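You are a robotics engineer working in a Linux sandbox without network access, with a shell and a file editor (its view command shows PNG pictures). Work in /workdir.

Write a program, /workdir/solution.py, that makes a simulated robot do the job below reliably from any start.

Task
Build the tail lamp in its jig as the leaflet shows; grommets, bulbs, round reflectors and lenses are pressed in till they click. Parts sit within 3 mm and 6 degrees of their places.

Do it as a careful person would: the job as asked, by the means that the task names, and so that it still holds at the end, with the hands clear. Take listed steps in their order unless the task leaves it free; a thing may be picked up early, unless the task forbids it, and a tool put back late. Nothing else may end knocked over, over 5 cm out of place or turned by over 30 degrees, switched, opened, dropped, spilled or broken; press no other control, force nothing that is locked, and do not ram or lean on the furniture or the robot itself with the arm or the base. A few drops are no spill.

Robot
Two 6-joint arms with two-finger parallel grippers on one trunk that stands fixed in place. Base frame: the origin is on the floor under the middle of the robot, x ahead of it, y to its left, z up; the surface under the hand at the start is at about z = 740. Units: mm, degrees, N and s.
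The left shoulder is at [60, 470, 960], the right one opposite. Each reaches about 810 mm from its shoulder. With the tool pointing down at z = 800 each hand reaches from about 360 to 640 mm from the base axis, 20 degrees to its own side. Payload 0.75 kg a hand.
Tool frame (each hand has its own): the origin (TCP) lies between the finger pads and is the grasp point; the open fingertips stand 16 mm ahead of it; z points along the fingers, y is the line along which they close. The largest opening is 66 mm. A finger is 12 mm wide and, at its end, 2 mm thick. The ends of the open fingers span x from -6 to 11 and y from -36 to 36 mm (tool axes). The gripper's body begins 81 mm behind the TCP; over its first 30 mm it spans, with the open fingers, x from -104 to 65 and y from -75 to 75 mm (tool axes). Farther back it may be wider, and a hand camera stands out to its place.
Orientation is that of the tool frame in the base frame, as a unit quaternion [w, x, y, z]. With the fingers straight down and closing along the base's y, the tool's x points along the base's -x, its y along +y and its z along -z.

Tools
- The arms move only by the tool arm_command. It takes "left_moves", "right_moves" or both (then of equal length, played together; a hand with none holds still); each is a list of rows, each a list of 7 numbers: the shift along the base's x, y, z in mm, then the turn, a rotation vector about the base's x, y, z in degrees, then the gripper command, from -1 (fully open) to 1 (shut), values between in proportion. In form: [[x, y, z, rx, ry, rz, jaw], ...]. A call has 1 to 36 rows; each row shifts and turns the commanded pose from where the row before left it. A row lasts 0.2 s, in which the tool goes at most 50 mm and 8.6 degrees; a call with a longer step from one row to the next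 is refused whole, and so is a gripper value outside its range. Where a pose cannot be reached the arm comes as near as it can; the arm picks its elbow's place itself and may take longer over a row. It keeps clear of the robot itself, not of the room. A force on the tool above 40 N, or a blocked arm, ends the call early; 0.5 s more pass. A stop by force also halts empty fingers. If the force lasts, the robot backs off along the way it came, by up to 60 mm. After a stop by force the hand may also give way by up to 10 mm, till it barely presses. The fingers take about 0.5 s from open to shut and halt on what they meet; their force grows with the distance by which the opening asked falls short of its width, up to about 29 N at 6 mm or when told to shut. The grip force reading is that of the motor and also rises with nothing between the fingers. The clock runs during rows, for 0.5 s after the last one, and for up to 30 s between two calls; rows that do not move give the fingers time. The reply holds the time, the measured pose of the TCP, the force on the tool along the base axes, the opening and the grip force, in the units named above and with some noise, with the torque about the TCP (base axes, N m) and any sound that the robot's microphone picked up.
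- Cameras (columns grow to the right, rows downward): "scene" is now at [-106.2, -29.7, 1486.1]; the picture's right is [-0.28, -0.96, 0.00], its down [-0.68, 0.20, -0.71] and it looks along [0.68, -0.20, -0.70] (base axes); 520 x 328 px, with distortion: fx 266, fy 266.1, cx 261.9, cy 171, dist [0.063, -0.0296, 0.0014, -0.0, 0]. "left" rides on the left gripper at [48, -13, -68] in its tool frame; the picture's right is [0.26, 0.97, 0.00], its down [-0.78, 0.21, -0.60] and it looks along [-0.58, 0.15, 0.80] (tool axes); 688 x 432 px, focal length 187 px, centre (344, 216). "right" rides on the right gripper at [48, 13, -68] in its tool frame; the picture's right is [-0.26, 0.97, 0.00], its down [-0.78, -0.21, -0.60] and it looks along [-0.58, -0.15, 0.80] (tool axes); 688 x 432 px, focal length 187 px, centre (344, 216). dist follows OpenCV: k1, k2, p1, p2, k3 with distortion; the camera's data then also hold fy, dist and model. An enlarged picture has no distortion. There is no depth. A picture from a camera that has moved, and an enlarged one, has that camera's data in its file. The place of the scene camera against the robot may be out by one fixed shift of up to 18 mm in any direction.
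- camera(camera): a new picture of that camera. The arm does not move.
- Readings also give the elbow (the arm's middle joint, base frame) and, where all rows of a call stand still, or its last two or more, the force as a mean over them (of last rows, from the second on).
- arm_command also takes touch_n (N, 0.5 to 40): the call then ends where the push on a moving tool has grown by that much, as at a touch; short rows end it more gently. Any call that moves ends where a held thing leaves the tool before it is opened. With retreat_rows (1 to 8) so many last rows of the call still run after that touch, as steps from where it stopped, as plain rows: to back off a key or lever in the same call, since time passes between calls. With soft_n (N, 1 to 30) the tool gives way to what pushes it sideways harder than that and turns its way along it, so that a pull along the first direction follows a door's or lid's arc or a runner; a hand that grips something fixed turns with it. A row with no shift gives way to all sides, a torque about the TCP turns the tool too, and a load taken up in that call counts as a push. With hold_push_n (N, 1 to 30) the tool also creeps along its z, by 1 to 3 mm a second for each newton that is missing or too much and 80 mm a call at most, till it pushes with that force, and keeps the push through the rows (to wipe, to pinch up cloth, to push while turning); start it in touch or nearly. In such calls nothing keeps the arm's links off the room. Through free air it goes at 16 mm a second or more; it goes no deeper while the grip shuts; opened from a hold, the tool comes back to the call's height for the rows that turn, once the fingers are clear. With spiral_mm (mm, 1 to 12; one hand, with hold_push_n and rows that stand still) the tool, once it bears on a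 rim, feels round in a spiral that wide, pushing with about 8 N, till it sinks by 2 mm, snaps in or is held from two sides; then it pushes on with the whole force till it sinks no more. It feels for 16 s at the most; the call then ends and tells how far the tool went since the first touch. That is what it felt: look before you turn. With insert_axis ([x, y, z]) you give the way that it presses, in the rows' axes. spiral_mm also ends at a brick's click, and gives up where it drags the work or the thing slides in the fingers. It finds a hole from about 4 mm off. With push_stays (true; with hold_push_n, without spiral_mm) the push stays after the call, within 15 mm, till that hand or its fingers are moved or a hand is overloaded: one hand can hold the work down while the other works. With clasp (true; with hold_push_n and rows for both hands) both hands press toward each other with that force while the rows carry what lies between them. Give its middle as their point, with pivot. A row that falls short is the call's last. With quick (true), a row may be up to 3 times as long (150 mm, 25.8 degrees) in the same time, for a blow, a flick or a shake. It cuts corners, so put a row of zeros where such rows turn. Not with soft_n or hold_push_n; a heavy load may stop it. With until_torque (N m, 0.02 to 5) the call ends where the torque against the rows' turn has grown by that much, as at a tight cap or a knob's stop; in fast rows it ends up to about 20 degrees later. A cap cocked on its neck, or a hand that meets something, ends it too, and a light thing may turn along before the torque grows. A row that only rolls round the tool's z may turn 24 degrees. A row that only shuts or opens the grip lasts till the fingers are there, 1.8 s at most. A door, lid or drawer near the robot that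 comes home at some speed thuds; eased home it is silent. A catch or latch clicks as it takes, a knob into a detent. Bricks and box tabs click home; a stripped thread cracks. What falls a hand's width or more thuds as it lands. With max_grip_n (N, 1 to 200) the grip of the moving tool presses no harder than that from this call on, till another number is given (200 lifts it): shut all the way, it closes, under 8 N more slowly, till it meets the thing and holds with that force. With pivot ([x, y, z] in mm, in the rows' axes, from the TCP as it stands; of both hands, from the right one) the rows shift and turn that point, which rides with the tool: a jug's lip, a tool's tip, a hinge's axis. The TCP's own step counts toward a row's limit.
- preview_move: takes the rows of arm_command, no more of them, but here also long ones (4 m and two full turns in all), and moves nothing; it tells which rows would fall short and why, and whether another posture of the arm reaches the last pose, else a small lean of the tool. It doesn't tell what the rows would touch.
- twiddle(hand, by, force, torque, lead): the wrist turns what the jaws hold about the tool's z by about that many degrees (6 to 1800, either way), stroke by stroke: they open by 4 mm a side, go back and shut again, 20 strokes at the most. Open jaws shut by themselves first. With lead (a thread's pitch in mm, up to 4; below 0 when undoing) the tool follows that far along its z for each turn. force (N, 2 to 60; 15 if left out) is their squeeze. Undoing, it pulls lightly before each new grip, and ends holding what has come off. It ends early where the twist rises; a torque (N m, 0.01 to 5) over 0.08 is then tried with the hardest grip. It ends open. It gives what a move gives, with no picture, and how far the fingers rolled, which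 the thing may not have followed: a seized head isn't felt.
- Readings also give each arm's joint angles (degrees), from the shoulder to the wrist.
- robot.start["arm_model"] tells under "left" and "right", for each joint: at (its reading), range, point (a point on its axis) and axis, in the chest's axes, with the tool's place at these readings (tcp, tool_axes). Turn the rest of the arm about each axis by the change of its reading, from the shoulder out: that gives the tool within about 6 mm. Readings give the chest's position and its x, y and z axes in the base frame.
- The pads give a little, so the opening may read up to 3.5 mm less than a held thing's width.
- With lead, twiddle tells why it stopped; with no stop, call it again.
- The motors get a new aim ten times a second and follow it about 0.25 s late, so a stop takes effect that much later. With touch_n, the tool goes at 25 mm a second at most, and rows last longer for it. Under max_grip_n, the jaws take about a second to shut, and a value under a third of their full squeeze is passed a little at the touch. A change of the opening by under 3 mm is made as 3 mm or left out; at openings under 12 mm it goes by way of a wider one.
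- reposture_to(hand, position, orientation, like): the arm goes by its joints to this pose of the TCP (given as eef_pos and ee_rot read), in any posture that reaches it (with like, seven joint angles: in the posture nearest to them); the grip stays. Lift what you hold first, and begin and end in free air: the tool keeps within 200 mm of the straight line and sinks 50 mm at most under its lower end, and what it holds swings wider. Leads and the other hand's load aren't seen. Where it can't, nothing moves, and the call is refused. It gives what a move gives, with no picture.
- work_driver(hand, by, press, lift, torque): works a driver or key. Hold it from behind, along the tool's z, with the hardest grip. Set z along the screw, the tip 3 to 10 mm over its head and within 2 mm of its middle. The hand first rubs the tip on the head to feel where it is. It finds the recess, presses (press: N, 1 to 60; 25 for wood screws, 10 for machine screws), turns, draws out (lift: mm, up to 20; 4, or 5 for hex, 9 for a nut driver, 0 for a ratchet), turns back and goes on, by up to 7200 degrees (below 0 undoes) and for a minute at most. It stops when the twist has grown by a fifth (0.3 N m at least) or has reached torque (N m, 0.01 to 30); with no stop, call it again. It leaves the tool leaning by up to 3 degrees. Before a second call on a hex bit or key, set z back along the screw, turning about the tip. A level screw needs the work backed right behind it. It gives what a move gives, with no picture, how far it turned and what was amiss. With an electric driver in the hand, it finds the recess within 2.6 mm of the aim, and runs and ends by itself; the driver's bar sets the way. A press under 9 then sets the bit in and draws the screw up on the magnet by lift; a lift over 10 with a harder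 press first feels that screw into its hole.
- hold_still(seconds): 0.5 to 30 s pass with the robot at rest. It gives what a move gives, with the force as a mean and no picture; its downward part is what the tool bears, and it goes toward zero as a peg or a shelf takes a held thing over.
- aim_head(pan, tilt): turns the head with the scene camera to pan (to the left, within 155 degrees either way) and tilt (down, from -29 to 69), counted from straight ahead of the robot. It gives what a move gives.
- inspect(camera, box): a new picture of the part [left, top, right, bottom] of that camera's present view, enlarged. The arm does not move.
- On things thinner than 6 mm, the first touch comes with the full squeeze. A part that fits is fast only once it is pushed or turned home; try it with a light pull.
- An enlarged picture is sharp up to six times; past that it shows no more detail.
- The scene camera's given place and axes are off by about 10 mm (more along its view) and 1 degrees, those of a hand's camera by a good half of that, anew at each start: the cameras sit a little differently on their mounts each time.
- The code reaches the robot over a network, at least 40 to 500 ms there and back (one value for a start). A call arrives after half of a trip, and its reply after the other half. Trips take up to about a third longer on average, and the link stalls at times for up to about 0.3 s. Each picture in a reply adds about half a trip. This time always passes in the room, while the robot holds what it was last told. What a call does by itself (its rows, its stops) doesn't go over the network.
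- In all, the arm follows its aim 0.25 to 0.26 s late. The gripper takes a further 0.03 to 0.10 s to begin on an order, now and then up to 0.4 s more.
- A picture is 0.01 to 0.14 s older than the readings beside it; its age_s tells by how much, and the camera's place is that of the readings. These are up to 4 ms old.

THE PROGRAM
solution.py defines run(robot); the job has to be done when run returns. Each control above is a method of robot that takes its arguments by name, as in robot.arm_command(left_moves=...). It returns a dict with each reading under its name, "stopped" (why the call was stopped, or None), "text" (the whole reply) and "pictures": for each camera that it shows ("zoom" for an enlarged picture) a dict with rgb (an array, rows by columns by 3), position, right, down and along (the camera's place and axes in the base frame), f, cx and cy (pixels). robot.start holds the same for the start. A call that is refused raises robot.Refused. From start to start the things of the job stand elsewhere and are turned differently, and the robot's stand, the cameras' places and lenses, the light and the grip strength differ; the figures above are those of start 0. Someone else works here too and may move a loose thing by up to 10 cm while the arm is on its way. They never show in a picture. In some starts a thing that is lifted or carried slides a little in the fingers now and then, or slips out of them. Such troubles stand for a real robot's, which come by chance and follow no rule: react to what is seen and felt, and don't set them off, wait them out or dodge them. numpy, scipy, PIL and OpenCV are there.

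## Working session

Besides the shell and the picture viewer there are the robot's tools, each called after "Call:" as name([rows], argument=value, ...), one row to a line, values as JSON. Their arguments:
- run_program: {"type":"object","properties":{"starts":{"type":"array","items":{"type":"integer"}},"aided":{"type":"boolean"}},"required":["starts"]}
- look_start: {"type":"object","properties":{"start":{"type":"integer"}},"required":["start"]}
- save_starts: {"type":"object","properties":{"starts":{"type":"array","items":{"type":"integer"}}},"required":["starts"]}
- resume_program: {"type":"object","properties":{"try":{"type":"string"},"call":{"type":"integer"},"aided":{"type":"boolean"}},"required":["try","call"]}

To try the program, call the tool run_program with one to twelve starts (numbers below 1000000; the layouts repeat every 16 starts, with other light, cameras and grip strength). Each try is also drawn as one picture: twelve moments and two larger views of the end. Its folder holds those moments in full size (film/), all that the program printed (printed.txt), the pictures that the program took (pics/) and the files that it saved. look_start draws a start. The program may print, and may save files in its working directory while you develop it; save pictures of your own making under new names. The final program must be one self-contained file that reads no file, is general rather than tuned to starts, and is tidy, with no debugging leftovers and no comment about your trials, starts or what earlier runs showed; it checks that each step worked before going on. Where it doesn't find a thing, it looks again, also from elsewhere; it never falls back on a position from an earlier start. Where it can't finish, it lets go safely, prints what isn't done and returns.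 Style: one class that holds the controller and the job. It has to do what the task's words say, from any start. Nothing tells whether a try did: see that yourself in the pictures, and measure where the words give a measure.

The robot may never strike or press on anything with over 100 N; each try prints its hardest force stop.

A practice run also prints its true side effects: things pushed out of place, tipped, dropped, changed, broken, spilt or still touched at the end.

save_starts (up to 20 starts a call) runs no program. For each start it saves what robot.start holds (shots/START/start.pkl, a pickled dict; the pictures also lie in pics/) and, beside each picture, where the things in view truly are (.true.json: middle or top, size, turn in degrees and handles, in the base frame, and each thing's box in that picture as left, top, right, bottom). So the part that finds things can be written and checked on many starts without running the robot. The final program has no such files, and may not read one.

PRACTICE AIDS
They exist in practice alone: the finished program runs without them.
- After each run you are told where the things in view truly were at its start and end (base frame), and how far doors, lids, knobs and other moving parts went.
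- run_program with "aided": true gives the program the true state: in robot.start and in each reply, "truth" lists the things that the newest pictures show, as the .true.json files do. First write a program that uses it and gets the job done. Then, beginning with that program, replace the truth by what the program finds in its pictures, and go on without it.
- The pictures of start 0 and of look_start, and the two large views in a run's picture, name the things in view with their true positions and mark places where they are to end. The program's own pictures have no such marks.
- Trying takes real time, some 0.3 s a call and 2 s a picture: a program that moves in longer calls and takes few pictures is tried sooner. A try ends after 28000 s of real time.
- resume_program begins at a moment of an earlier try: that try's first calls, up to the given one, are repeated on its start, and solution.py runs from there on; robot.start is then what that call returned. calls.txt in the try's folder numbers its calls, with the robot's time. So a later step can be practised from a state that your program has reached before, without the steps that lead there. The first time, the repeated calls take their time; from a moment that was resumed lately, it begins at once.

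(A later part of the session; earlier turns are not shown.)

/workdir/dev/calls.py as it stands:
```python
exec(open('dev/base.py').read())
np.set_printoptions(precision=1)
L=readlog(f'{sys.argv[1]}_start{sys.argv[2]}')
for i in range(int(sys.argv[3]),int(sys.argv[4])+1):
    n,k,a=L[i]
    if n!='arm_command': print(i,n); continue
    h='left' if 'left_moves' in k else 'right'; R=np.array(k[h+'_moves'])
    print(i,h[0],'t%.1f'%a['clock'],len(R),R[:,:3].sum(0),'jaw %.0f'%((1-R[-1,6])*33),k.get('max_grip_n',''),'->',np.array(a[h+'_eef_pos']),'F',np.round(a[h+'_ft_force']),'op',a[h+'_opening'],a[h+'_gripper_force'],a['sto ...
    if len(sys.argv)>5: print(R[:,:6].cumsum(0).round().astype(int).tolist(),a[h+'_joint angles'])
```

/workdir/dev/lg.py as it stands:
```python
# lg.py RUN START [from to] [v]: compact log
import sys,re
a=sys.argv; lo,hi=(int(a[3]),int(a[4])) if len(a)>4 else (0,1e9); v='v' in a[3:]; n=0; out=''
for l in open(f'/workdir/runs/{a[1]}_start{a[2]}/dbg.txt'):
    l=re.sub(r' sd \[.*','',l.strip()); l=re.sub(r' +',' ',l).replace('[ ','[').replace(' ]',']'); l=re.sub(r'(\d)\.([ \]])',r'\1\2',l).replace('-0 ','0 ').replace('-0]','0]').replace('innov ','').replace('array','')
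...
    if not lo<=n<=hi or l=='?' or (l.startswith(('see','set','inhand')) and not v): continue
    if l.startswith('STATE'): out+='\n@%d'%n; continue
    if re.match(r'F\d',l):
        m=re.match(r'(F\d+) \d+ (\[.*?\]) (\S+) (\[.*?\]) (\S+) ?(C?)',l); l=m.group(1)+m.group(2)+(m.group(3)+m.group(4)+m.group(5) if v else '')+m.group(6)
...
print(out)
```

```bash
cd /workdir && sed -n 260,470p src/d_class.py; cat src/f_plan.py
```

```text
    def tray(self, name):
        """The tray that a kind of part comes in."""
        return self.trays[name in ('housing', 'reflector', 'red lens', 'amber lens')]

    def judge(self, view, thing, W, around):
        """Fits a thing's outline near a guessed pose and rates the result by edges, colour and the way it lies."""
        model, eye, fixture = thing.model, self.world(view.camera), thing.name in FIXTURES
        tilt, side = 5 if 1 < lean(W) < 179 else 1, 1 + 0.03 * model.radius
        spread = adjoint(inv(W) @ pose(apply(W, model.centre))) * [side, side, 8 if fixture else 3, tilt, tilt, 5]
        fit = locate(view, model, inv(eye) @ W, around, spread)
        fit.world, fit.tilt, scale = self.grounded(view, thing, eye @ fit.T), tilt, view.f / fit.T[2, 3]
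        patch = skin(view, model, fit.T, around(fit.T))
        fit.colour = np.r_[sample(view.colours[model.colour], patch), 0].mean(dtype=float)
        inner, outer = (silhouette(view, [(model.shape, fit.T)], mm * scale) for mm in (1, 5))
        fit.spill = 0 if fixture else np.r_[view.strange[outer > inner], 0].mean()
        fit.merit = ((fit.score - 0.25) * np.sqrt(fit.length / scale / model.radius / 8) + 0.4 * fit.colour
                     - 0.6 * fit.spill + likelihood(model, fit.world) + self.rib_bonus(view, thing, fit.T))
        if thing.name.endswith('bulb') and view.camera is self.head:  # upright, it looks as if it pointed away
            fit.merit += 0.1 * (lean(fit.world) < 8)
        if thing.name == 'grommet':  # the trays' taller holders look much like one
            fit.merit -= any(norm(apply(self.world(tray), solid.centre) - apply(fit.world, model.centre)) < 8
                             for tray in self.trays for solid in tray.model.shape if solid.points[:, 2].max() > 18)
        return fit

    def grounded(self, view, thing, W):
        """Shifts a pose along the line of sight till the thing stands on what is under it."""
        centre, points = apply(W, thing.model.centre), apply(W, thing.model.points)
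        ray = centre - self.world(view.camera)[:3, 3]
        ray, low = ray / ray[2], points[:, 2].min()
        if thing.name in FIXTURES:
            return pose(ray * (BENCH - W[2, 3])) @ W
        return pose(ray * (self.floor_at(centre + ray * (BENCH + 9 - low), thing) - low)) @ W

    def recognise(self, view, thing, pixel):
        """The best reading of a patch of colour as this thing, lying in any way."""
        model, eye = thing.model, self.world(view.camera)
        sighted = apply(eye, 500 * np.r_[(pixel - view.centre) / view.f, 1])
        best, around = Record(merit=-9, score=0), None
        for group in attitudes(model):
            guesses = []
            for R in group:
                heart = apply(R, model.centre if model.radius > 40 else model.shape[0].centre)
                T = inv(eye) @ self.grounded(view, thing, pose(sighted - heart) @ R)
                around, size = around or self.surroundings(view, thing, T), model.radius * view.f / T[2, 3]
                score, T = slide(view, model, T, around(T), view.colours[model.colour], 0.4 * size)
                guesses.append((score + likelihood(model, R), eye @ T))
            for _, W in sorted(guesses, key=lambda guess: -guess[0])[:5]:
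                fit = self.judge(view, thing, self.grounded(view, thing, W), around)
                best = max(best, fit, key=lambda option: option.merit)
            if best.score > 0.7 and best.spill < 0.1 and thing.name != 'reflector':
                break
        return best

    def find_board(self, view, thing):
        """Looks for the jig or a tray: a rectangle of its colour with the bench round it."""
        uv = project(view, apply(inv(self.world(view.camera)), cells(4, BENCH + 9)))
        own, green = (((uv > 0) & (uv < view.size)).all(2) * sample(view.colours[name] * view.workplace, uv).astype('f4')
                      for name in (thing.model.colour, 'bench'))
        near, half = np.moveaxis(np.mgrid[-240:241:4, -240:241:4], 0, 2), np.ptp(thing.model.points[:, :2], axis=0) / 2
        scores, yaws, fits = [], range(0, 180, 3), []
        for yaw in yaws:
            beyond = (abs(near @ rot([0, 0, yaw])[:2, :2]) - half).max(2)
            inside, rim = np.float32(beyond < 0), np.float32(abs(beyond - 8) < 8)
            scores.append(cv2.filter2D(own - 3 * green, -1, inside / inside.sum())
                          + cv2.filter2D(green - own, -1, rim / rim.sum()))
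        best = np.max(scores, axis=0)
        for other in self.known():
            if other.name in FIXTURES:
                best[norm(cells(4, 0)[..., :2] - self.middle(other)[:2], axis=2) < 150] = -9
        for _ in range(2):
            i, j = np.unravel_index(best.argmax(), best.shape)
            for yaw in yaws[np.argmax([score[i, j] for score in scores])] + np.array([0, 180]):
                W = pose(cells(4, BENCH)[i, j]) @ turn(z=yaw) @ shift(*-thing.model.centre[:2])
                around = self.surroundings(view, thing, inv(self.world(view.camera)) @ W)
                fits += [self.judge(view, thing, W, around)] * int(best[i, j] > 0.6)
            cv2.circle(best, (int(j), int(i)), 45, -9, -1)
        if fits:
            facing = 0.15 * (thing is not self.jig)  # a tray's label is more likely to face the robot
            thing.fit = fit = max(fits, key=lambda option: option.merit + facing * option.world[0, 0])
            level = shift(*fit.world[:2, 3], BENCH) @ turn(z=bearing(fit.world[:, 0]))
            self.assume(thing, level, [30, 30, 0.2, 0.05, 0.05, 10])
            self.fuse(view.camera, thing, fit.T, fit.information)

    @staticmethod
    def rib_bonus(view, thing, T):
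        """An amber lens is nearly square; its ribs run along its y."""
        if thing.name != 'amber lens':
            return 0
        top = np.mgrid[-14:14:29j, -14:14:29j, 36:37].reshape(3, -1).T
        uv = project(view, apply(T, top))
        slopes = np.stack([sample(g, uv).sum(1) for g in view.gradients], 1)
        across, along = (np.var((slopes * unit(project(view, apply(T, top + axis)) - uv)).sum(1)) for axis in np.eye(3)[:2])
        return 0.15 * (across - along) / (across + along + 1e-12)

    def candidates(self, view, name, count):
        """Pixels at which a part of that kind may show: patches of its colour that nothing known accounts for."""
        model, eye = KINDS[name], inv(self.world(view.camera))
        colour = view.colours[model.colour] * self.unexplained(view, model.colour)
        if name == 'bowl':
            colour = np.maximum(colour, 0.7 * view.strange)  # it mirrors all sorts of colours
        if model.radius < 40:
            bulk = np.ones((int(52 * view.scale),) * 2, 'u1')
            colour *= 1 - cv2.morphologyEx(cv2.dilate(view.strange, disc(2)), cv2.MORPH_OPEN, bulk)
        if view.camera is self.head:
            colour *= silhouette(view, [([tube(None, 0, 340, 0, 30)], eye @ self.world(board))
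                                        for board in (self.jig, self.tray(name))], 0)
        pixels = blobs(colour * view.workplace, 0.75 * model.radius * view.scale, count)
        if name == 'grommet':
            holes, heads = (project(view, apply(eye @ self.world(self.tray(name)) @ shift(z=z), RINGS)) for z in (0, 5))
            pixels += list(heads[(sample(view.colours['dark'] * view.workplace, holes) > 0.5)
                                 & ((holes > 0) & (holes < view.size)).all(1)])
        return pixels

    def find(self, view, name, least):
        """Looks all over a view for the missing parts of one kind, and adopts readings of at least that merit."""
        model, tried = KINDS[name], []
        missing = [thing for thing in self.things if thing.name == name and not thing.found]

        def plausible(fit):
            taken = [self.middle(other) for other in self.known() if other.model.radius < 100]
            taken += [spot for kind_name, spot in self.mirages if kind_name == name and view.camera is self.head]
            return fit.score > 0.3 and fit.merit > least and all(
                norm(apply(fit.world, model.centre) - spot) > 0.7 * model.radius for spot in taken)

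        while missing:
            for pixel in self.candidates(view, name, len(missing) + (2 if model.radius > 40 else 6)):
                if all(norm(pixel - fit.pixel) > 0.25 * model.radius * view.scale for fit in tried):
                    tried.append(self.recognise(view, missing[0], pixel))
                    tried[-1].pixel = pixel
                    if plausible(tried[-1]) and tried[-1].merit > 0.7 and tried[-1].spill < 0.15:
                        break
            fits = [fit for fit in tried if plausible(fit)]
            if not fits:
                return
            self.adopt(view, missing.pop(0), max(fits, key=lambda option: option.merit))

    def adopt(self, view, thing, fit):
        """Takes a thing to lie as it was recognised; its height is in doubt where the ground is uneven."""
        W, points, tilt = fit.world, apply(fit.world, thing.model.points), 2 * fit.tilt
        rim = points[cv2.convexHull(points[:, :2].astype('f4'), returnPoints=False).ravel()]
        rim += unit(rim - rim.mean(0)) * 10 * (thing.model.radius < 40)
        floors = [self.floor_at(point, thing) for point in rim[::1 + len(rim) // 8]]
        rough = 0.6 + 0.5 * np.ptp(floors) + 10 * (max(floors) > BENCH + 15) + 2 * (view.camera is self.head)
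        if thing.model.radius > 40 and np.ptp(floors) < 1 and lean(W) < 4:
            W, tilt = pose(W[:3, 3]) @ turn(z=bearing(W[:, 0])), 0.4
        thing.fit, thing.votes, fit.rough = fit, 0, rough
        self.assume(thing, W, [20, 20, rough, tilt, tilt, 10])
        self.fuse(view.camera, thing, fit.T, fit.information)
        for slot in self.world(self.trays[0]) @ SLOTS:
            if thing.name.endswith('bulb') and lean(W) < 15 and norm(slot[:2, 3] - W[:2, 3]) < 6:
                self.assume(thing, slot, [2, 2, 0.5, 2, 2, 3])
                self.observe(view, thing)
                thing.votes = 3 * np.cos(np.radians(np.arange(0, 360, 6)))
        self.respin(view, thing)

    def unexplained(self, view, colour, *but):
        """The pixels where no known thing can pass for that colour; those that nothing explains are marked strange."""
        eye = inv(self.world(view.camera))

        def outside(ignored):
            return 1 - silhouette(view, [([solid for solid in thing.model.shape if solid.colour not in ignored],
                                          eye @ self.world(thing)) for thing in self.known(*but)], 1)

        free = outside(('wood', 'brown'))
        view.strange = free * (sum(view.colours[name] for name in ('bench', 'wood', 'brown')) < 0.4)
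        return free if colour == 'dark' else outside(('wood', 'brown', 'dark'))

    def take_stock(self, view):
        """Finds everything in the head camera's view: first where it was, then anywhere."""
        view.colours, view.scale = colour_maps(view.rgb), view.f / 930
        green = cv2.morphologyEx((view.colours['bench'] > 0.5).astype('u1'), cv2.MORPH_OPEN, disc(8))
        _, labels, stats, _ = cv2.connectedComponentsWithStats(green)
        view.workplace = np.zeros(green.shape, 'u1')
        cv2.fillConvexPoly(view.workplace, cv2.convexHull(cv2.findNonZero(green * (stats[labels, 4] > 20000))), 1)
        for thing in self.known():
            if thing.name in FIXTURES:
                self.observe(view, thing, 0.3, [8, 8, 0, 0, 0, 3], repeated=True)
            elif not thing.parent and not self.on_lamp(thing):
                thing.found = self.observe(view, thing, np.clip(thing.fit.score - 0.15, 0.35, 0.5), repeated=True)
        for thing in (self.jig, *self.trays):
            if not thing.found:
                self.find_board(view, thing)
        for name in ('red lens', 'amber lens', 'housing'):
            self.find(view, name, 0.3)
        for least in (0.6, 0.3):
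            for name in ('reflector', 'amber bulb', 'white bulb', 'bowl', 'collar', 'grommet'):
                self.find(view, name, least)
        eye = inv(self.world(self.head))
        explained = silhouette(view, [(thing.model.shape, eye @ self.world(thing)) for thing in self.known()], 4)
        strange = cv2.morphologyEx((view.colours['bench'] < 0.5) * (1 - explained), cv2.MORPH_OPEN, disc(4))
        self.overview = Record(f=view.f, centre=view.centre, size=view.size, workplace=view.workplace,
                               strange=cv2.morphologyEx(strange, cv2.MORPH_CLOSE, disc(6)))
        self.map_bench()

    def map_bench(self):
        """Maps the bench top up to the wall, and how tall at most the things are that do not belong to the job."""
        view, eye = self.overview, inv(self.world(self.head))
        uv = project(view, apply(eye, cells(2, BENCH)))
        seen = ((uv > 15) & (uv < view.size - 15)).all(2)
        bench = seen & (sample(view.workplace, uv) > 0)
        self.wall = GRID[1] + 2 * np.argmax(bench.sum(0) > 20)
        solid = seen & (np.cumsum(bench.any(1)) > 15)[:, None] & (cells(2, 0)[..., 1] > self.wall + 15)
        height = np.zeros(seen.shape, 'f4')
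        for z in range(0, 250, 5):
            solid &= sample(view.strange, project(view, apply(eye, cells(2, BENCH + z)))) > 0
            height[solid] = z
        height[~seen & (cells(2, 0)[..., 0] > 400)] = 250
        self.bench, self.clutter = (a.repeat(2, 0).repeat(2, 1) for a in (bench.astype('u1'), height))

    # ------------------------------------------------------------ planning

    def relief(self, *but):
        """Height maps of all that stands on the bench, each grown by one of the margins."""
        height = np.full(GRID_SIZE, BENCH, 'f4')
        quads = np.concatenate([np.zeros((0, 4, 3))] + [
            apply(W, solid.quads[solid.normals @ W[2, :3] > 0.15])
            for thing in self.known(*but) for W in [self.world(thing)] for solid in thing.model.shape])
        corners, tops = ((quads[..., 1::-1] - GRID[::-1]) * 8).round().astype('i4'), quads[..., 2].max(1)
        for k in np.argsort(tops):
            cv2.fillConvexPoly(height, corners[k], tops[k], shift=3)
        height = np.maximum(height, BENCH + self.clutter)
        return [cv2.dilate(height, disc(margin)) + margin for margin in MARGINS]

    @staticmethod
    def crowding(relief, tools, opening):
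        """How near to things the hand comes at each of these poses: 0 when clear, infinite when it touches."""
        cost = np.zeros(len(tools))
        fingers, body = hand_points(opening)
        for points, levels in ((fingers, zip(relief, (0, 0, 0, 0), (np.inf, 2, 0.7, 0.2))),
                               (body, zip(relief[-1:] * 3, (0, 6, 15), (np.inf, 1, 0.3)))):
            P = points @ tools[:, :3, :3].transpose(0, 2, 1) + tools[:, None, :3, 3]
            for height, room, price in levels:
                cost[(P[..., 2] - sample(height.T, P[..., :2] - GRID) < room).any(1)] += price
        return cost

    def reach_costs(self, tools):
        """For each hand, how awkward it is to come down on each of these tool poses."""
        slant, roll = 180 - lean(tools), np.degrees(np.arcsin(abs(tools[:, 2, 1]).clip(0, 1)))
        costs = np.full((2, len(tools)), np.inf)
        for row, hand in zip(costs, HANDS):
            span = norm(tools[:, :3, 3] - LINKS[5][2] * tools[:, :3, 2] - SHOULDER[hand], axis=1)
            fair = np.flatnonzero((slant < 65) & (roll < 46) & (span < 600))
            if len(fair):
                row[fair] = (np.maximum(*(strain(hand, shift(z=z) @ tools[fair], self.wall) for z in (0, 30)))
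                             + (slant[fair] / 45) ** 4 + (roll[fair] / 20) ** 2)
        return costs

    def pose_costs(self, relief, tools, opening, touch=np.inf):
        costs = self.reach_costs(tools)
        fair = np.flatnonzero(np.isfinite(costs).any(0))
        costs[:, fair] += self.crowding(relief, tools[fair], min(opening, 66)).clip(0, touch)
        return costs

    def place_costs(self, relief, name, W):
        """The cost of having a part at W, for each hand, each likeness of the part and each grasp."""
        G = self.grasps[name]
        costs = np.zeros((2, *G.poses.shape[:2]))
        for width in set(G.widths):
            tools = W @ G.poses[:, G.widths == width]
            costs[..., G.widths == width] = self.pose_costs(relief, tools.reshape(-1, 4, 4), width + 8).reshape(
                2, *tools.shape[:2])
        return costs + G.levers / 2

    def fitting_costs(self, name):
        """Fitting is surest with the hand nearly upright; a little tilt shows more of a bulb's base."""
        return ((self.grasps[name].tilts - (15 if name.endswith('bulb') else 5)) / 35) ** 2

    def resting_places(self, relief, part, tilts):
        """Poses on free, flat spots where a part can be put down at these tilts in order to take it anew."""
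        model, height, places = KINDS[part.name], relief[0], []
        flat = (cv2.dilate(height, disc(1)) - cv2.erode(height, disc(1)) < 1) & (height < BENCH + 11)
        room = cv2.distanceTransform(flat * self.bench * (1 - self.lane), cv2.DIST_L2, 3)
        spots = 8 * np.argwhere(room[::8, ::8] > np.ptp(model.points[:, 1]) / 2 + 8)
        reach = np.array([norm(spots + GRID - SHOULDER[hand][:2], axis=1) for hand in HANDS])
        far = norm(spots + GRID - self.middle(part)[:2], axis=1)
        wishes = np.array([reach.max(0)] + [abs(reach[k] - ideal) + 0.3 * far for k in (0, 1) for ideal in (380, 480)])
        rolled = bearing(self.world(part)[2, 1::-1]) + np.array([-30, 0, 30])
        for tilt in tilts if len(spots) else ():
            for spin in rolled if tilt and model.symmetry else [0]:
                R = turn(x=tilt) @ turn(z=spin) @ pose(-model.centre)
                sole = footprint(apply(R, model.points))
                for yaw in range(0, 360 if tilt else 360 // (model.symmetry or 360), 15 if model.radius > 40 else 30):
                    clear = sample(room.T, spots[:, None] + apply(turn(z=yaw), sole)[:, :2]).min(1)
                    best = set((wishes - 2 * clear.clip(0, 55) + 1e4 * (clear < 8)).argmin(1))
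                    places += [shift(*spots[k] + GRID, height[tuple(spots[k])] - sole[0, 2]) @ turn(z=yaw) @ R
                               for k in best if clear[k] >= 8]
        return places

    def plan(self, part, seats):
        """The first leg of the cheapest way to a seat: the arm, the grasp, and where to put the part down, if at all.

        With no seats given, the part is only to be put down elsewhere.
        """
        relief, name, G = self.relief(part), part.name, self.grasps[part.name]
        take = self.place_costs(relief, name, self.world(part))
        fits = np.array([self.place_costs(relief, name, self.world(seat)).min(1) for seat in seats]
                        or [take[:, 0] + np.inf]) + self.fitting_costs(name)
        fits -= 1.1 * fits.min((1, 2), keepdims=True).clip(0, 20)  # the easy seats are kept for the awkward parts
        onward, places = [fits.min(0)], [None]
        if (take.min(1) + onward[0]).min() > take.min() + REGRASP:
            places += self.resting_places(relief, part, HANDLING[name].stops)
        if len(places) > 1:
            shaky = [3 * (name.endswith('bulb') and lean(W) < 45) for W in places[1:]]
            stops = np.array([self.place_costs(relief, name, W).min(1) + risk for W, risk in zip(places[1:], shaky)])
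            rest = onward[0] if seats else 0
            for _ in range(3):
                through = stops + REGRASP + (stops + rest).min((1, 2), keepdims=True)
                rest = np.minimum(rest, through.min(0))
            onward += list(through)
        total = np.array(onward) + take.min(1)
        place, hand, grasp = np.unravel_index(total.argmin(), total.shape)
        return Record(cost=total.min(), part=part, arm=self.arms[HANDS[hand]], width=G.widths[grasp],
                      grasp=G.poses[take[hand, :, grasp].argmin(), grasp], stop=places[place],
                      seat=seats and seats[fits[:, hand, grasp].argmin()])

    def release_pose(self, arm, places):
        """The one of these places at which the hand best puts its part, and the likeness of the part for it."""
        options, relief = likenesses(arm.held.model), self.relief(arm.held)
        tools = (shift(z=1.5) @ np.array(places)[:, None] @ options @ inv(arm.held.T)).reshape(-1, 4, 4)
        costs = (self.pose_costs(relief, tools, arm.width + 6, 6)
                 + self.pose_costs(relief, shift(z=2.5) @ tools, arm.width + 6))[HANDS.index(arm.hand)]
        if np.isinf(costs.min()):
            raise Setback(f'the {arm.held.name} lies awkwardly in the fingers')
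        place, like = divmod(costs.argmin(), len(options))
        return places[place], options[like]

    def effort(self, W):
        """For poses W of the jig: about what it costs to bring all the parts there from where they lie."""
        total = np.zeros(len(W))
        for name, G in self.grasps.items():
            seats, parts = [seat.T for seat in self.seats if seat.name == name], self.loose(name)
            if seats and parts:
                usual = np.flatnonzero((G.tilts % 15 == 0) & (abs(G.tilts) < 50))[::3 if name.endswith('bulb') else 1]
                relief = self.relief(*parts)
                for T, part in zip(seats, parts * len(seats)):
                    take = self.place_costs(relief, name, self.world(part)).min(1)[:, usual].clip(0, 50)
                    take = (take - take.min()).clip(0, REGRASP * (2 + part.model.radius / 30))
                    tools = (W @ NEST @ T)[:, None, None] @ G.poses[::1 + len(G.poses) // 18, usual]
                    fit = self.reach_costs(tools.reshape(-1, 4, 4)).reshape(2, *tools.shape[:3]).min(2)
                    total += (take[:, None] + fit + self.fitting_costs(name)[usual]).min((0, 2)).clip(0, 40)
        return total

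    def plan_slide(self):
        """Where to slide the jig so that both arms reach it well, by which grasp, and which parts are in its way."""
        small = [part for part in self.known() if part.model.radius < 40]
        start, relief, G = self.world(self.jig), self.relief(self.jig, *small), self.grasps['jig']
        room, overhang = (cv2.distanceTransform(mask.astype('u1'), cv2.DIST_L2, 3).T
                          for mask in (relief[0] < BENCH + 3, self.bench == 0))
        sole, spots = footprint(self.jig.model.points), np.reshape([self.middle(part)[:2] for part in small], (-1, 1, 2))

        def moved(x, y, yaw):
            return shift(x, y) @ start @ turn(z=yaw)

        def track(step):
            return np.array([apply(moved(*share * step), sole)[:, :2] for share in np.linspace(0, 1, 7)])

        def in_way(step):
            distances = norm(spots - track(step)[::2].reshape(-1, 2), axis=2).min(1)
            return [part for part, distance in zip(small, distances) if step.any() and distance < part.model.radius + 5]

        def passable(step):
            cell = track(step) - GRID
            clear = sample(room, cell)
            least = np.minimum(clear[0] - 1, np.clip(clear[0].min() - 1, 4, 12))
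            return (clear > least).all() and sample(overhang, cell[-1]).max() < 35

        steps = [step for step in np.mgrid[-180:21:15, -105:151:15, -30:31:6].reshape(3, -1).T if passable(step)]
        steps = np.array([(0, 0, 0)] + steps[::1 + len(steps) // 400])
        costs = (self.effort(np.array([moved(*step) for step in steps])) + norm(steps / (50, 50, 10), axis=1)
                 + [sample(overhang, track(step)[-1] - GRID).max() / 10 + REGRASP * len(in_way(step)) for step in steps])
        for k in np.argsort(costs)[:min((costs < costs[0] - SLIDE).sum(), 40)]:
            goal = moved(*steps[k])
            grips = ((self.place_costs(relief, 'jig', start) + self.place_costs(relief, 'jig', goal))[:, 0]
                     + abs(G.poses[0, :, 1, 3]) / 30 * (1 + abs(gap(start, goal)[[0, 5]]) @ (0.05, 0.2)))
            if np.isfinite(grips.min()):
                hand, grasp = np.unravel_index(grips.argmin(), grips.shape)
                return Record(part=self.jig, arm=self.arms[HANDS[hand]], width=G.widths[grasp], grasp=G.poses[0, grasp],
                              goal=goal, in_way=in_way(steps[k]), track=track(steps[k]))
        return None
```

```bash
cd /workdir && cat l.sh mk.sh; cat dev/full.py; ls dev; cat dev/harness.py 2>/dev/null | head -150
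```

```text
#!/bin/bash
cd /workdir; python3 dev/lg.py "$@" | sed -E 's/(F[0-9]+)\[-?[0-9.]+ -?[0-9.]+ (-?[0-9.]+)\]( |C|$)/\1:\2\3/g; s/np.float64//g'
#!/bin/bash
cd /workdir; if [ -n "$1" ]; then cat src/*.py dev/harness.py "$@" > solution.py; else cat src/*.py > solution.py; fi; python3 -m py_compile solution.py; wc -l solution.py
def main(r):
    b=Dev(r); b.build(); b.save(); b.snap(None,b.middle(b.housing)); import resource; u=resource.getrusage(0); say('END cpu %.0f rss %d'%(u.ru_utime,u.ru_maxrss/1e3))
base.py
c1.py
c10.py
c2.py
c3.py
c4.py
c5.py
c6.py
c7.py
c8.py
c9.py
calls.py
collect.py
e1.py
e2.py
e3.py
e4.py
e5.py
ed.py
fitlib.py
full.py
harness.py
jigviews.pkl
kin.py
lg.py
lib.py
maps.py
mounts.pkl
replay.py
self.pkl
t1.py
t10.py
t11.py
t12.py
t13.py
t14.py
t15.py
t16.py
t17.py
t18.py
t19.py
t2.py
t20.py
t21.py
t22.py
t23.py
t3.py
t4.py
t5.py
t6.py
t7.py
t8.py
t9.py
vis.py
x1.py
x2.py
x3.py
x4.py
x5.py
x6.py
x7.py


# ======================= dev harness
import pickle, time, sys, traceback, os, glob
np.set_printoptions(precision=1, suppress=True, linewidth=200)
NAMES = {'lamp jig': 'jig', 'lamp housing': 'housing', 'reflector bowl': 'bowl', 'steel collar': 'collar', 'round reflector': 'reflector', 'rubber grommet': 'grommet'}
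LOG = open('dbg.txt', 'w')
def say(*a): print(*a, file=LOG, flush=True)
TMAX, SMAX = 2200, 5
class Quit(Exception): pass
class Recorder:
    def __init__(s, robot): s.r = robot; s.start = robot.start; s.n = 0; s.truth = robot.start.get('truth'); s.f = open('log.pkl', 'wb'); s.put('start', {}, robot.start); s.clock = robot.start.get('clock', 0)
    def put(s, name, k, a):
        a = dict(a); a['pictures'] = {k: dict(p, rgb=None) for k, p in (a.get('pictures') or {}).items()}; pickle.dump((name, k, a), s.f); s.f.flush()
    def __getattr__(s, name):
        def call(**k):
            a = getattr(s.r, name)(**k); s.n += 1; s.put(name, k, a); s.truth = a.get('truth') or s.truth; s.clock = a.get('clock', s.clock)
            if a.get('stopped') or a.get('heard') not in (None, 'snap'): say('!!', s.n, a.get('stopped'), a.get('heard'))
            return a
        return call
def overlay(view, items, name, crop=True):
    img = (255 * (view.rgb / 255) ** .75).astype('u1')
    for (shape, T, blk), col in zip(items, [(255, 0, 0), (0, 255, 0), (0, 255, 255)]):
        P, _, _ = outline(view, shape, T, blk, step=4); uv = (project(view, apply(T, P)) + .5).astype(int); img[uv[:, 1], uv[:, 0]] = col
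    os.makedirs('o', exist_ok=True); cv2.putText(img, name, (4, 14), 0, .5, (255, 255, 0), 1); cv2.imwrite('o/' + name.split()[0] + '.jpg', img[:, :, ::-1], [1, 93])
class Dev(LampBuilder):
    def sighting(self, view, frame, model=None):
        T, H = self.relative(view.camera, frame); fit = super().sighting(view, frame, model); n = getattr(frame, 'name', 'fingers')
        around = (lambda _: []) if model else self.surroundings(view, frame, T); model = model or frame.model
        if view.size[0] < 1000:
            say('  see', self.robot.n, n, 'sc %.2f' % fit.score, 'innov', gap(T, fit.T), 'sd', np.sqrt(np.diag(H @ self.covariance @ H.T)))
            overlay(view, [(model.shape, T, around(T)), (model.shape, fit.T, around(fit.T))], '%04d_%s%s %.2f' % (self.robot.n, n.replace(' ', ''), 'W' * os.path.exists('o/%04d_%s.jpg' % (self.robot.n, n.replace(' ', ''))), fit.score))
        return fit
    def recognise(self, view, thing, pixel):
        fit = super().recognise(view, thing, pixel)
        if view.camera is not self.head:
            T = self.relative(view.camera, thing)[0]; say('  rec', self.robot.n, thing.name, 'sc %.2f m %.2f' % (fit.score, fit.merit), 'lean %.0f' % lean(fit.world), 'moved', apply(fit.world, thing.model.centre) - self.middle(thing))
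            overlay(view, [(thing.model.shape, T, []), (thing.model.shape, fit.T, [])], '%04d_R%s %.2f' % (self.robot.n, thing.name.replace(' ', ''), fit.score))
        return fit
    def take_stock(self, view):
        super().take_stock(view); eye = inv(self.world(self.head)); img = view.rgb.copy()
        B = [(x.model.shape, eye @ self.world(x)) for x in self.known()]
        for k, (m, T) in enumerate(B):
            P, _, _ = outline(view, m, T, B[:k] + B[k + 1:], step=1.5); uv = (project(view, apply(T, P)) + .5).astype(int); img[uv[:, 1], uv[:, 0]] = [(0, 255, 0), (0, 255, 255), (255, 0, 255), (255, 255, 0)][k % 4]
        os.makedirs('o', exist_ok=True); cv2.imwrite('o/%04d_survey.jpg' % self.robot.n, img[:, :, ::-1], [1, 93]); say('survey', self.robot.n, 'missing', [x.name for x in self.things if not x.found])
    def advance(self):
        self.save()
        if self.robot.clock > TMAX or getattr(self, 'setbacks', 0) > SMAX: raise Quit()
        super().advance()
    def place_jig(self):
        self.save(); super().place_jig()
    def slide_jig(self, p):
        say('SLIDE', p.arm.hand, self.world(self.jig)[:2, 3], round(bearing(self.world(self.jig)[:, 0])), '->', p.goal[:2, 3], round(bearing(p.goal[:, 0]))); super().slide_jig(p); say('SLID', self.world(self.jig)[:2, 3], round(bearing(self.world(self.jig)[:, 0])))
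    def respin(self, view, part):
        T = part.T; super().respin(view, part)
        if part.name.endswith('bulb') and view.camera is not self.head: say('  spin', self.robot.n, '%.0f' % ((gap(T, part.T)[5] + 90) % 180 - 90), 'margin %.1f' % (part.votes[0] - part.votes[5:56].max()), self.err(part).split(']')[-1])
    def is_latched(self, arm, seat):
        r = super().is_latched(arm, seat); say('TUG', self.robot.n, r); return r
    def plan(self, part, seats):
        p = self.last = super().plan(part, seats); return p
    def examine(self, arm, part, azimuth):
        say('EXAM', part.name, self.middle(part).round(), 'lean %.0f cost %.1f' % (lean(self.world(part)), self.last.cost), arm.hand); super().examine(arm, part, azimuth); say('  ', self.err(part))
    def take(self, p):
        arm, part, grasp = p.arm, p.part, p.grasp; T = self.world(part) @ grasp
        say('TAKE', part.name, arm.hand, 'w%.0f cost %.1f gtilt %.0f slant %.0f' % (p.width, p.cost, np.degrees(np.arctan2(-grasp[2, 0], -grasp[2, 2])), 180 - lean(T)), 'seat', p.seat and p.seat.T[:2, 3], 'stop', None if p.stop is None else (p.stop[:3, 3].round(), round(lean(p.stop))))
        super().take(p)
    def grip(self, arm, opening, force=200):
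        super().grip(arm, opening, force)
        if opening == 0: say('  grip', self.robot.n, self.opening(arm), self.reply[arm.hand + '_gripper_force'])
    def fit(self, arm, seat):
        self.cur = arm.held, seat; self.curseat = seat; t = self.robot.clock; self.tries = 0
        try: super().fit(arm, seat); say('DONE', seat.name, 'tries', self.tries, 'C' * self.clicked, 't=%.0f' % self.robot.clock, self.offset(seat.part, seat)[0], self.err(seat.part))
        finally: self.cur = None
    def press(self, part):
        d, a = self.offset(part, self.curseat); say('PRESS', self.robot.n, d, '%.1f' % a); self.cur = None; arm = super().press(part); say('  slant %.0f' % (180 - lean(self.tool(arm))), arm.hand); return arm
    def push(self, arm, T, force, rows=3):
        cur = getattr(self, 'cur', None)
        r = super().push(arm, T, force, rows); d, a = self.offset(*cur) if cur else (self.pinch(arm), 0)
        say('  F%.0f' % norm(force), self.robot.n, d, '%.1f' % a, np.round(self.reply[arm.hand + '_ft_force']), self.opening(arm), 'C' * self.clicked); return r
    def glide(self, arm, T, speed=10, rest=1):
        cur = getattr(self, 'cur', None) if speed == 2.5 else None
        if cur: self.tries += 1; say('  hover', self.robot.n, self.offset(*cur)[0])
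        r = super().glide(arm, T, speed, rest)
        if cur: d, a = self.offset(*cur); say('  F0', self.robot.n, d, '%.1f' % a, np.round(self.reply[arm.hand + '_ft_force']), self.opening(arm), 'C' * self.clicked)
        return r
    def settle(self, arm, T, *a, **k):
        n = self.robot.n; m = super().settle(arm, T, *a, **k); say('  set', self.robot.n, self.robot.n - n, m); return m
    def sight(self, arm, seat=None):
        T = arm.held.T; v = super().sight(arm, seat); say('  inhand', self.robot.n, gap(T @ shift(z=HANDLING[arm.held.name].low), arm.held.T @ shift(z=HANDLING[arm.held.name].low))); return v
    def clear_hands(self):
        say('SETBACK', self.robot.n, sys.exc_info()[1]); self.setbacks = getattr(self, 'setbacks', 0) + 1; super().clear_hands()
    def err(self, thing):
        c = [t for t in self.robot.truth or [] if NAMES.get(t['name'], t['name']) == thing.name]
        if not c: return '?'
        t = min(c, key=lambda t: norm(self.middle(thing) - t['centre'])); W = self.world(thing)
        return 'e%s %stilt %.0f/%s' % (self.middle(thing) - t['centre'], 'yaw %.0f/%.0f ' % (bearing(W[:, 0]) % 180, t.get('yaw') % 180) if thing.model.symmetry else '', lean(W), t.get('tilt'))
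    def save(self):
        d = dict(self.__dict__); d.pop('robot'); d.pop('grasps'); d.pop('last', 0); d['reply'] = {k: x for k, x in self.reply.items() if k != 'pictures'}
        os.makedirs('st', exist_ok=True); pickle.dump(d, open('st/%d.pkl' % self.robot.n, 'wb')); say('STATE', self.robot.n, 't=%.0f' % self.robot.clock)
    @classmethod
    def load(cls, r, name, n):
        b = cls.__new__(cls); b.__dict__.update(pickle.load(open(f'/workdir/runs/{name}/st/{n}.pkl', 'rb'))); b.robot = r; r.n = n
        b.grasps = {name: grasps(name) for name in HANDLING}
        for t in b.things: t.model = KINDS[t.name]
        return b
    def state(self, arm, tag=''):
        h = arm.hand; say(' ', tag, self.robot.n, 'pinch', self.pinch(arm), 'F', self.reply[h + '_ft_force'], 'open', self.opening(arm), self.reply[h + '_gripper_force'])
    def snap(self, arm, point, radius=45):
        self.glance(point)
def run(robot):
    r = Recorder(robot)
    try: main(r)
    except Quit: say('END quit')
    except Exception: traceback.print_exc(file=sys.stdout); traceback.print_exc(file=LOG)
```

```bash
cd /workdir && cat dev/lg.py; ./l.sh 025 32 | cut -c1-700 | head -70
```

```text
# lg.py RUN START [from to] [v]: compact log
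import sys,re
a=sys.argv; lo,hi=(int(a[3]),int(a[4])) if len(a)>4 else (0,1e9); v='v' in a[3:]; n=0; out=''
for l in open(f'/workdir/runs/{a[1]}_start{a[2]}/dbg.txt'):
    l=re.sub(r' sd \[.*','',l.strip()); l=re.sub(r' +',' ',l).replace('[ ','[').replace(' ]',']'); l=re.sub(r'(\d)\.([ \]])',r'\1\2',l).replace('-0 ','0 ').replace('-0]','0]').replace('innov ','').replace('array','')
    m=re.match(r'(see|set|inhand|rec|grip|hover|F\d+|SETBACK|STATE|survey|PRESS|!!|spin|TUG) (\d+)',l); n=int(m.group(2)) if m else n
    if not lo<=n<=hi or l=='?' or (l.startswith(('see','set','inhand')) and not v): continue
    if l.startswith('STATE'): out+='\n@%d'%n; continue
    if re.match(r'F\d',l):
        m=re.match(r'(F\d+) \d+ (\[.*?\]) (\S+) (\[.*?\]) (\S+) ?(C?)',l); l=m.group(1)+m.group(2)+(m.group(3)+m.group(4)+m.group(5) if v else '')+m.group(6)
    out+=('\n' if re.match('TAKE|SLIDE|TUG|NOTE|SETBACK|PRESS|hover|!!|END|Trace|File',l) else ' ')+l[:170]
print(out)
 survey 11 missing []
@36
SLIDE right [410.5 -142.4] 174 -> [380.5 -82.4] -180 grip 42 52.0 33.3 F15:757.1 F15:756.8 F15:756.9 F16:757.1 F16:757.7 F16:758.1 F16:758.2 F16:758.5 F16:758.7 F16:759.2 F16:759.2 F16:759.7 F16:759.9 SLID [384.3 -80.9] 179
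@59
@59 EXAM housing [511 167 764] lean 0 cost 1.0 left e[-9.1 -1.7 0] yaw 91/91 tilt 0/0
TAKE housing left w17 cost 1.0 gtilt 15 slant 15 seat [0 0] stop None grip 72 16.4 32.7
hover 84 [-0.5 -0.4 11.5] F0:6.6 F4:2.3 F7:0.9 F10:1.2 DONE housing tries 1 t=193 [0.1 0.2 0.1] e[-10.8 -2 0.1] yaw 178/179 tilt 0/0
@95 EXAM grommet [413 -380 757] lean 0 cost -0.1 right rec 98 grommet sc 0.88 m 1.21 lean 0 moved [0.6 -0.6 -0.2]
TAKE grommet right w22 cost -0.1 gtilt 7 slant 7 seat [-92 48] stop None grip 104 18.2 13.0
hover 114 [1.7 2.2 12.3] F0:12.1 F4:12.1 F7:11.3
hover 122 [0.9 0.8 11.6] F0:10.9 F4:10.7 F7:9.5
hover 132 [1 2 12.2] F0:8.1 F4:8 F7:8
hover 140 [0.6 -2.5 8.6] F0:8.1 F4:8.1 F7:8.1
hover 151 [0 1.9 13] F0:12.8 F4:13 F7:12.9
hover 159 [0.5 1.8 12.9] F0:12.7 F4:12.9 F7:12.8
hover 169 [0.5 1.5 13.2] F0:12.9 F4:13.2 F7:13.2
hover 177 [1.4 1.8 12.5] F0:12.3 F4:12.4 F7:12.4
hover 188 [1 1.4 12.8] F0:12.5 F4:12.6 F7:12.6
SETBACK 192 the grommet does not go in survey 205 missing []
@205 EXAM grommet [358 -314 757] lean 0 cost -0.1 right rec 207 grommet sc 0.79 m 1.06 lean 1 moved [1.1 -1.4 -0.1]
TAKE grommet right w22 cost -0.1 gtilt 7 slant 7 seat [-92 48] stop None
!! 211 stopped in row 3 (right hand): the force on the tool passed its limit at 52 N (the readings are from after the stop); the commanded pose is now the measured one No
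SETBACK 211 the right arm was stopped: stopped in row 3 (right hand): the force on the tool passed its limit at 52 N (the readings are from after the stop); the commanded survey 221 missing []
@221 EXAM grommet [358 -330 757] lean 0 cost -0.1 right rec 223 grommet sc 0.79 m 1.17 lean 1 moved [-0.2 0 0.1]
TAKE grommet right w22 cost -0.1 gtilt 7 slant 7 seat [-92 48] stop None grip 229 18.2 15.1
hover 240 [4 2.4 18.1] F0:16.9 F4:17.2 F7:16.8
hover 248 [1.8 1.2 15.8] F0:11.3 F4:10.8 F7:10.1
hover 258 [1.5 0.7 16.3] F0:15.9C F4:16.2C F7:16.2C DONE grommet tries 3 C t=482 [0 0 0] ?
@265 EXAM grommet [389 -422 757] lean 1 cost inf right rec 267 grommet sc 0.86 m 1.14 lean 0 moved [-0.1 -0.2 0]
TAKE grommet right w22 cost 0.0 gtilt -7 slant 8 seat [0 48] stop None
SETBACK 283 the fingers did not get round the grommet survey 293 missing []
@293 EXAM grommet [395 -419 760] lean 91 cost inf right rec 295 grommet sc 0.78 m 1.12 lean 90 moved [1 0.8 -0.1] rec 297 grommet sc 0.66 m 0.90 lean 90 moved [-0.6 -0.2 0.1]
TAKE grommet right w22 cost 9.3 gtilt 90 slant 22 seat [0 48] stop (([344., -214., 747]), 65) grip 306 18.2 15.7 F2:750.5C
@315 EXAM grommet [347 -219 751] lean 65 cost inf right rec 317 grommet sc 0.63 m 0.90 lean 66 moved [0.9 -1.4 -1.1] rec 319 grommet sc 0.59 m 0.80 lean 65 moved [0.6 0.5 -0.2]
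TAKE grommet right w22 cost 1.1 gtilt 30 slant 36 seat [0 48] stop None grip 327 17.7 15.3
hover 334 [0.5 0 10.5] F0:2.9 F4:2.5 F7:2
hover 343 [0.3 -4.2 8.1] F0:5.8 F4:4.6 F7:3.6
hover 355 [1.2 2.3 11.4] F0:11.1 F4:10.2 F7:9.3
hover 362 [-1.4 -1.1 8.8] F0:8.4 F4:5.1 F7:2.4
hover 374 [-0.7 0.5 7.3] F0:6.9 F4:5.8 F7:4.6
hover 382 [1.2 0.9 10.7] F0:8.1 F4:7.2 F7:3.2
hover 394 [-2.9 4 12.1] F0:10.8 F4:9.7 F7:9.5
hover 402 [-1.8 3.9 10.4] F0:9.3 F4:9.4 F7:9.3
hover 412 [6 -3.7 14] F0:8.5 F4:7.5 F7:7.4
SETBACK 416 the grommet does not go in F2:748.1 survey 435 missing []
@435 EXAM grommet [477 -236 748] lean 179 cost inf right rec 437 grommet sc 0.64 m 0.92 lean 179 moved [-0.6 -1.1 -0.1] rec 439 grommet sc 0.63 m 0.90 lean 180 moved [-0.6 0.3 0.1]
TAKE grommet right w22 cost 12.3 gtilt -128 slant 52 seat [0 48] stop (([355., -224., 751]), 90) grip 449 18.2 15.3 F2:751.5
@457 EXAM grommet [347 -219 752] lean 90 cost inf right rec 459 grommet sc 0.63 m 0.91 lean 90 moved [1.7 -0.6 -0.9] rec 461 grommet sc 0.63 m 0.87 lean 91 moved [1.4 -0.1 0.1]
TAKE grommet right w22 cost 5.0 gtilt 75 slant 16 seat [0 48] stop (([464., -214., 747]), 65) grip 469 18.2 15.8 F2:751.1
@478 EXAM grommet [468 -218 751] lean 65 cost inf right rec 480 grommet sc 0.60 m 0.85 lean 66 moved [1.3 -0.5 -0.9] rec 482 grommet sc 0.62 m 0.84 lean 65 moved [-0.2 0 -0.1]
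TAKE grommet right w22 cost 1.5 gtilt -22 slant 43 seat [0 48] stop None grip 487 18.2 15.1
hover 493 [-0.6 0.3 8.8] F0:7.3 F4:4.6 F7:2.9
PRESS 502 [0 0 0.9] 0.2 F4:783.7 F10:783.6 F16:783.4 F22:782.5C slant 0 right DONE grommet tries 1 C t=899 [0 0 0] ?
@514 EXAM grommet [489 -134 755] lean 2 cost inf right rec 516 grommet sc 0.37 m 0.48 lean 179 moved [-13 -8.1 19.4] rec 518 grommet sc 0.42 m 0.46 lean 89 moved [-4.1 -3.9 0.3] rec 520 grommet sc 0.45 m 0.30 lean 52 moved [-1 -0.5 -0.3]
SETBACK 520 there is no way to take the grommet survey 530 missing []
@530 EXAM grommet [477 -134 754] lean 81 cost inf right rec 532 grommet sc 0.71 m 0.74 lean 1 moved [-7.2 -3.2 19.9] rec 534 grommet sc 0.41 m 0.65 lean 1 moved [0.9 -7.5 6.2]
TAKE grommet right w22 cost -0.1 gtilt 7 slant 7 seat [92 48] stop None grip 539 18.2 14.2
hover 549 [1.2 2.7 11.7] F0:7.3 F4:7.2 F7:7.2
hover 557 [-0.8 -1.8 7.7] F0:7.1 F4:7.1 F7:7.1
hover 567 [1.6 1.2 13.4]
!! 568 stopped in row 6 (right hand): the force on the tool passed its limit at 41 N (the readings are from after the stop); the commanded pose is now the measured one No
SETBACK 568 the right arm was stopped: stopped in row 6 (right hand): the force on the tool passed its limit at 41 N (the readings are from after the stop); the commanded survey 581 missing []
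@581
END quit
```

```bash
cd /workdir && ./l.sh 025 32 95 135 v | cut -c1-1800; ./l.sh 025 32 205 212 v | cut -c1-900; python3 dev/calls.py 025 32 104 118 | cut -c1-220; python3 dev/calls.py 025 32 206 213 | cut -c1-220
```

```text
 see 95 jig sc 0.69 [-0.5 -0.3 -0.6 -0.1 0.2 0] see 95 housing sc 0.56 [-0.2 -0.3 0.2 0.2 0 -0.5] see 95 housing sc 0.57 [-0.2 -0.3 0.2 0.2 0 -0.5] DONE housing tries 1 t=193 [0.1 0.2 0.1] e[-10.8 -2 0.1] yaw 178/179 tilt 0/0
@95 EXAM grommet [413 -380 757] lean 0 cost -0.1 right see 98 bulb tray sc 0.64 [1.1 -2.4 2.8 -1.1 0.9 0.2] rec 98 grommet sc 0.88 m 1.21 lean 0 moved [0.6 -0.6 -0.2]
TAKE grommet right w22 cost -0.1 gtilt 7 slant 7 seat [-92 48] stop None see 100 grommet sc 0.77 [-1.1 0.3 -0.5 -0.5 0.6 -9.5] see 100 grommet sc 0.77 [-1.1 0.3 -0.5 -0.6 0.7 -7] set 101 1 [-0.6 -0.5 -3.7] set 103 2 [0.8 0.5 -0.6] grip 104 18.2 13.0 see 107 grommet sc 0.69 [0.2 0.9 1.2 0.2 -0.5 -0.2] see 107 grommet sc 0.69 [0.3 1.1 1.5 0.3 -0.6 -3.7] see 107 housing sc 0.76 [-0.1 -0.1 0.1 -0.2 -0.4 0.2] see 107 housing sc 0.76 [-0.2 -0.3 -0.2 -0.2 -0.2 0.1] inhand 107 [0 0.6 0.8 0.2 -0.4 0] set 109 2 [0.8 -0.5 1.5] see 110 grommet sc 0.41 [0.5 1.9 2.1 1.8 -0.4 7.1] see 110 grommet sc 0.56 [2.5 7.5 7.5 7.8 1.9 1.6] see 110 housing sc 0.80 [-0.1 -0.5 0 -0.4 0 -0.1] see 110 housing sc 0.79 [0.1 -0.1 0.3 -0.1 -0.3 0.2] inhand 110 [2.1 4.9 5.6 7.4 1.8 -0.9] set 114 4 [1.7 2.2 2.8]
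hover 114 [1.7 2.2 12.3] F0[2.1 2.6 12.1]0.9[-6 -4 14]20.8 F4[2 2.4 12.1]0.7[-3 0 8]20.8 F7[1.9 1.9 11.3]0.9[4 4 13]20.8 set 122 4 [0.9 0.8 2.1]
hover 122 [0.9 0.8 11.6] F0[1.2 1.7 10.9]0.5[-3 -4 16]20.8 F4[1.2 1.3 10.7]0.5[-1 1 10]20.8 F7[1.1 0.7 9.5]0.6[2 3 15]20.8 set 127 1 [-0.7 -0.4 -2.6] see 128 grommet sc 0.54 [1.1 3.1 5.3 3.4 -0.4 1.3] see 128 grommet sc 0.55 [0.9 3.2 5.3 3.7 0.5 1.3] see 128 housing sc 0.76 [0 0.1 0.7 0 -0.4 0.4] see 128 housing sc 0.77 [-0.2 -0.2 0.5 -0.2 -0.2 0.3] inhand 128 [0.6 1.4 4 3.7 -0.6 0.2] set 132 4 [0 2 2.7]
hover 132 [1 2 12.2] F0[1.2 2.7 8.1]0.3[-4 -2 16]20.8 F4[1.4 2.7 8]0.7[0 1 17]20.8 F7[1.3 2.7 8]0.7[-1 3 17]20.8
 survey 205 missing []
@205 EXAM grommet [358 -314 757] lean 0 cost -0.1 right see 207 bulb tray sc 0.52 [-0.5 0.4 0 -0.9 -0.4 0.6] rec 207 grommet sc 0.79 m 1.06 lean 1 moved [1.1 -1.4 -0.1]
TAKE grommet right w22 cost -0.1 gtilt 7 slant 7 seat [-92 48] stop None see 209 grommet sc 0.85 [4.7 -5.2 0.3 -0.6 0 -1.9] see 209 grommet sc 0.85 [4.8 -5.2 0.3 -0.4 -0.4 1.3]
!! 211 stopped in row 3 (right hand): the force on the tool passed its limit at 52 N (the readings are from after the stop); the commanded pose is now the measured one No
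SETBACK 211 the right arm was stopped: stopped in row 3 (right hand): the force on the tool passed its limit at 52 N (the readings are from after the stop); the commanded
104 r t222.9 3 [0. 0. 0.] jaw 0 16 -> [ 424.5 -379.2  774.4] F [0. 0. 0.] op 18.2 13.0  
105 r t224.5 4 [-0.  -2.4 30.7] jaw 0  -> [ 424.3 -379.9  802.9] F [-1.  1. -4.] op 18.2 13.3  
106 r t231.6 31 [ 53.8 254.4   6.4] jaw 0  -> [ 484.8 -126.5  815.7] F [-2. -1.  1.] op 18.2 13.4  
107 inspect
108 r t234.7 3 [  4.9   2.5 -12.7] jaw 0  -> [ 485.5 -122.9  800.9] F [-6. -4.  1.] op 20.8 17.4  
109 r t235.8 2 [-1.  -0.5 -0.5] jaw 0  -> [ 485.4 -124.4  800.4] F [-5. -5.  1.] op 20.8 17.1  
110 inspect
111 r t238.2 3 [ -1.2   0.1 -13.7] jaw 0  -> [ 486.6 -122.8  793.1] F [-2. -2.  6.] op 20.8 16.8  
112 r t239.4 2 [1.1 7.  3.8] jaw 0  -> [ 486.8 -122.   793.2] F [-7. -6.  8.] op 20.8 17.1  
113 r t240.6 2 [-0.8  0.9 -1. ] jaw 0  -> [ 487.2 -119.9  793.6] F [-7. -7.  8.] op 20.8 16.9  
114 r t241.8 2 [-1.6 -6.2 -5.5] jaw 0  -> [ 487.7 -118.7  793.2] F [ 1.  0. 10.] op 20.8 17.3  
115 r t243.5 5 [ 1.5  1.1 -4.7] jaw 0  -> [ 488.  -118.4  793. ] F [-6. -4. 14.] op 20.8 17.0  
116 r t245.1 4 [-1.7 -4.4  1.5] jaw 0  -> [ 487.9 -118.4  793. ] F [-3. -0.  8.] op 20.8 17.0  
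117 r t246.7 4 [-3.  -6.  -7.7] jaw 0  -> [ 487.7 -118.7  792.2] F [ 4.  4. 13.] op 20.8 17.1  
118 r t247.8 2 [ 6.9 13.7 20.8] jaw 0  -> [ 488.2 -118.5  792.6] F [1. 2. 3.] op 20.8 16.7  
206 r t378.0 19 [ 113.3  238.5 -249. ] jaw 66  -> [ 343.  -264.5  800.8] F [-3. -2.  1.] op 65.8 0.2  
207 inspect
208 r t382.2 9 [ 20.9 -65.3 -26.4] jaw 66  -> [ 361.4 -322.9  773.6] F [-4.  1.  4.] op 66.0 0.5  
209 inspect
210 r t384.4 4 [  7.2  -1.  -14.3] jaw 31  -> [ 366.9 -319.1  766.6] F [-11.   2.  21.] op 31.7 1.8  
211 r t385.6 4 [2.3 1.3 4.9] jaw 31  -> [ 366.3 -319.2  767.1] F [-2. -2.  4.] op 30.9 0.1 stopped in row 3 (right hand): the force on the tool passed its limit at 52 N (the readings are from after the stop); the command
212 r t387.2 4 [ 9.   4.4 42.1] jaw 31  -> [ 371.9 -316.3  801.9] F [ 0. -0. -4.] op 30.9 0.1  
213 r t390.8 14 [-130.9 -167.5  281.1] jaw 31  -> [ 248.2 -479.2 1088. ] F [ 0.  0. -2.] op 30.9 0.0  
```

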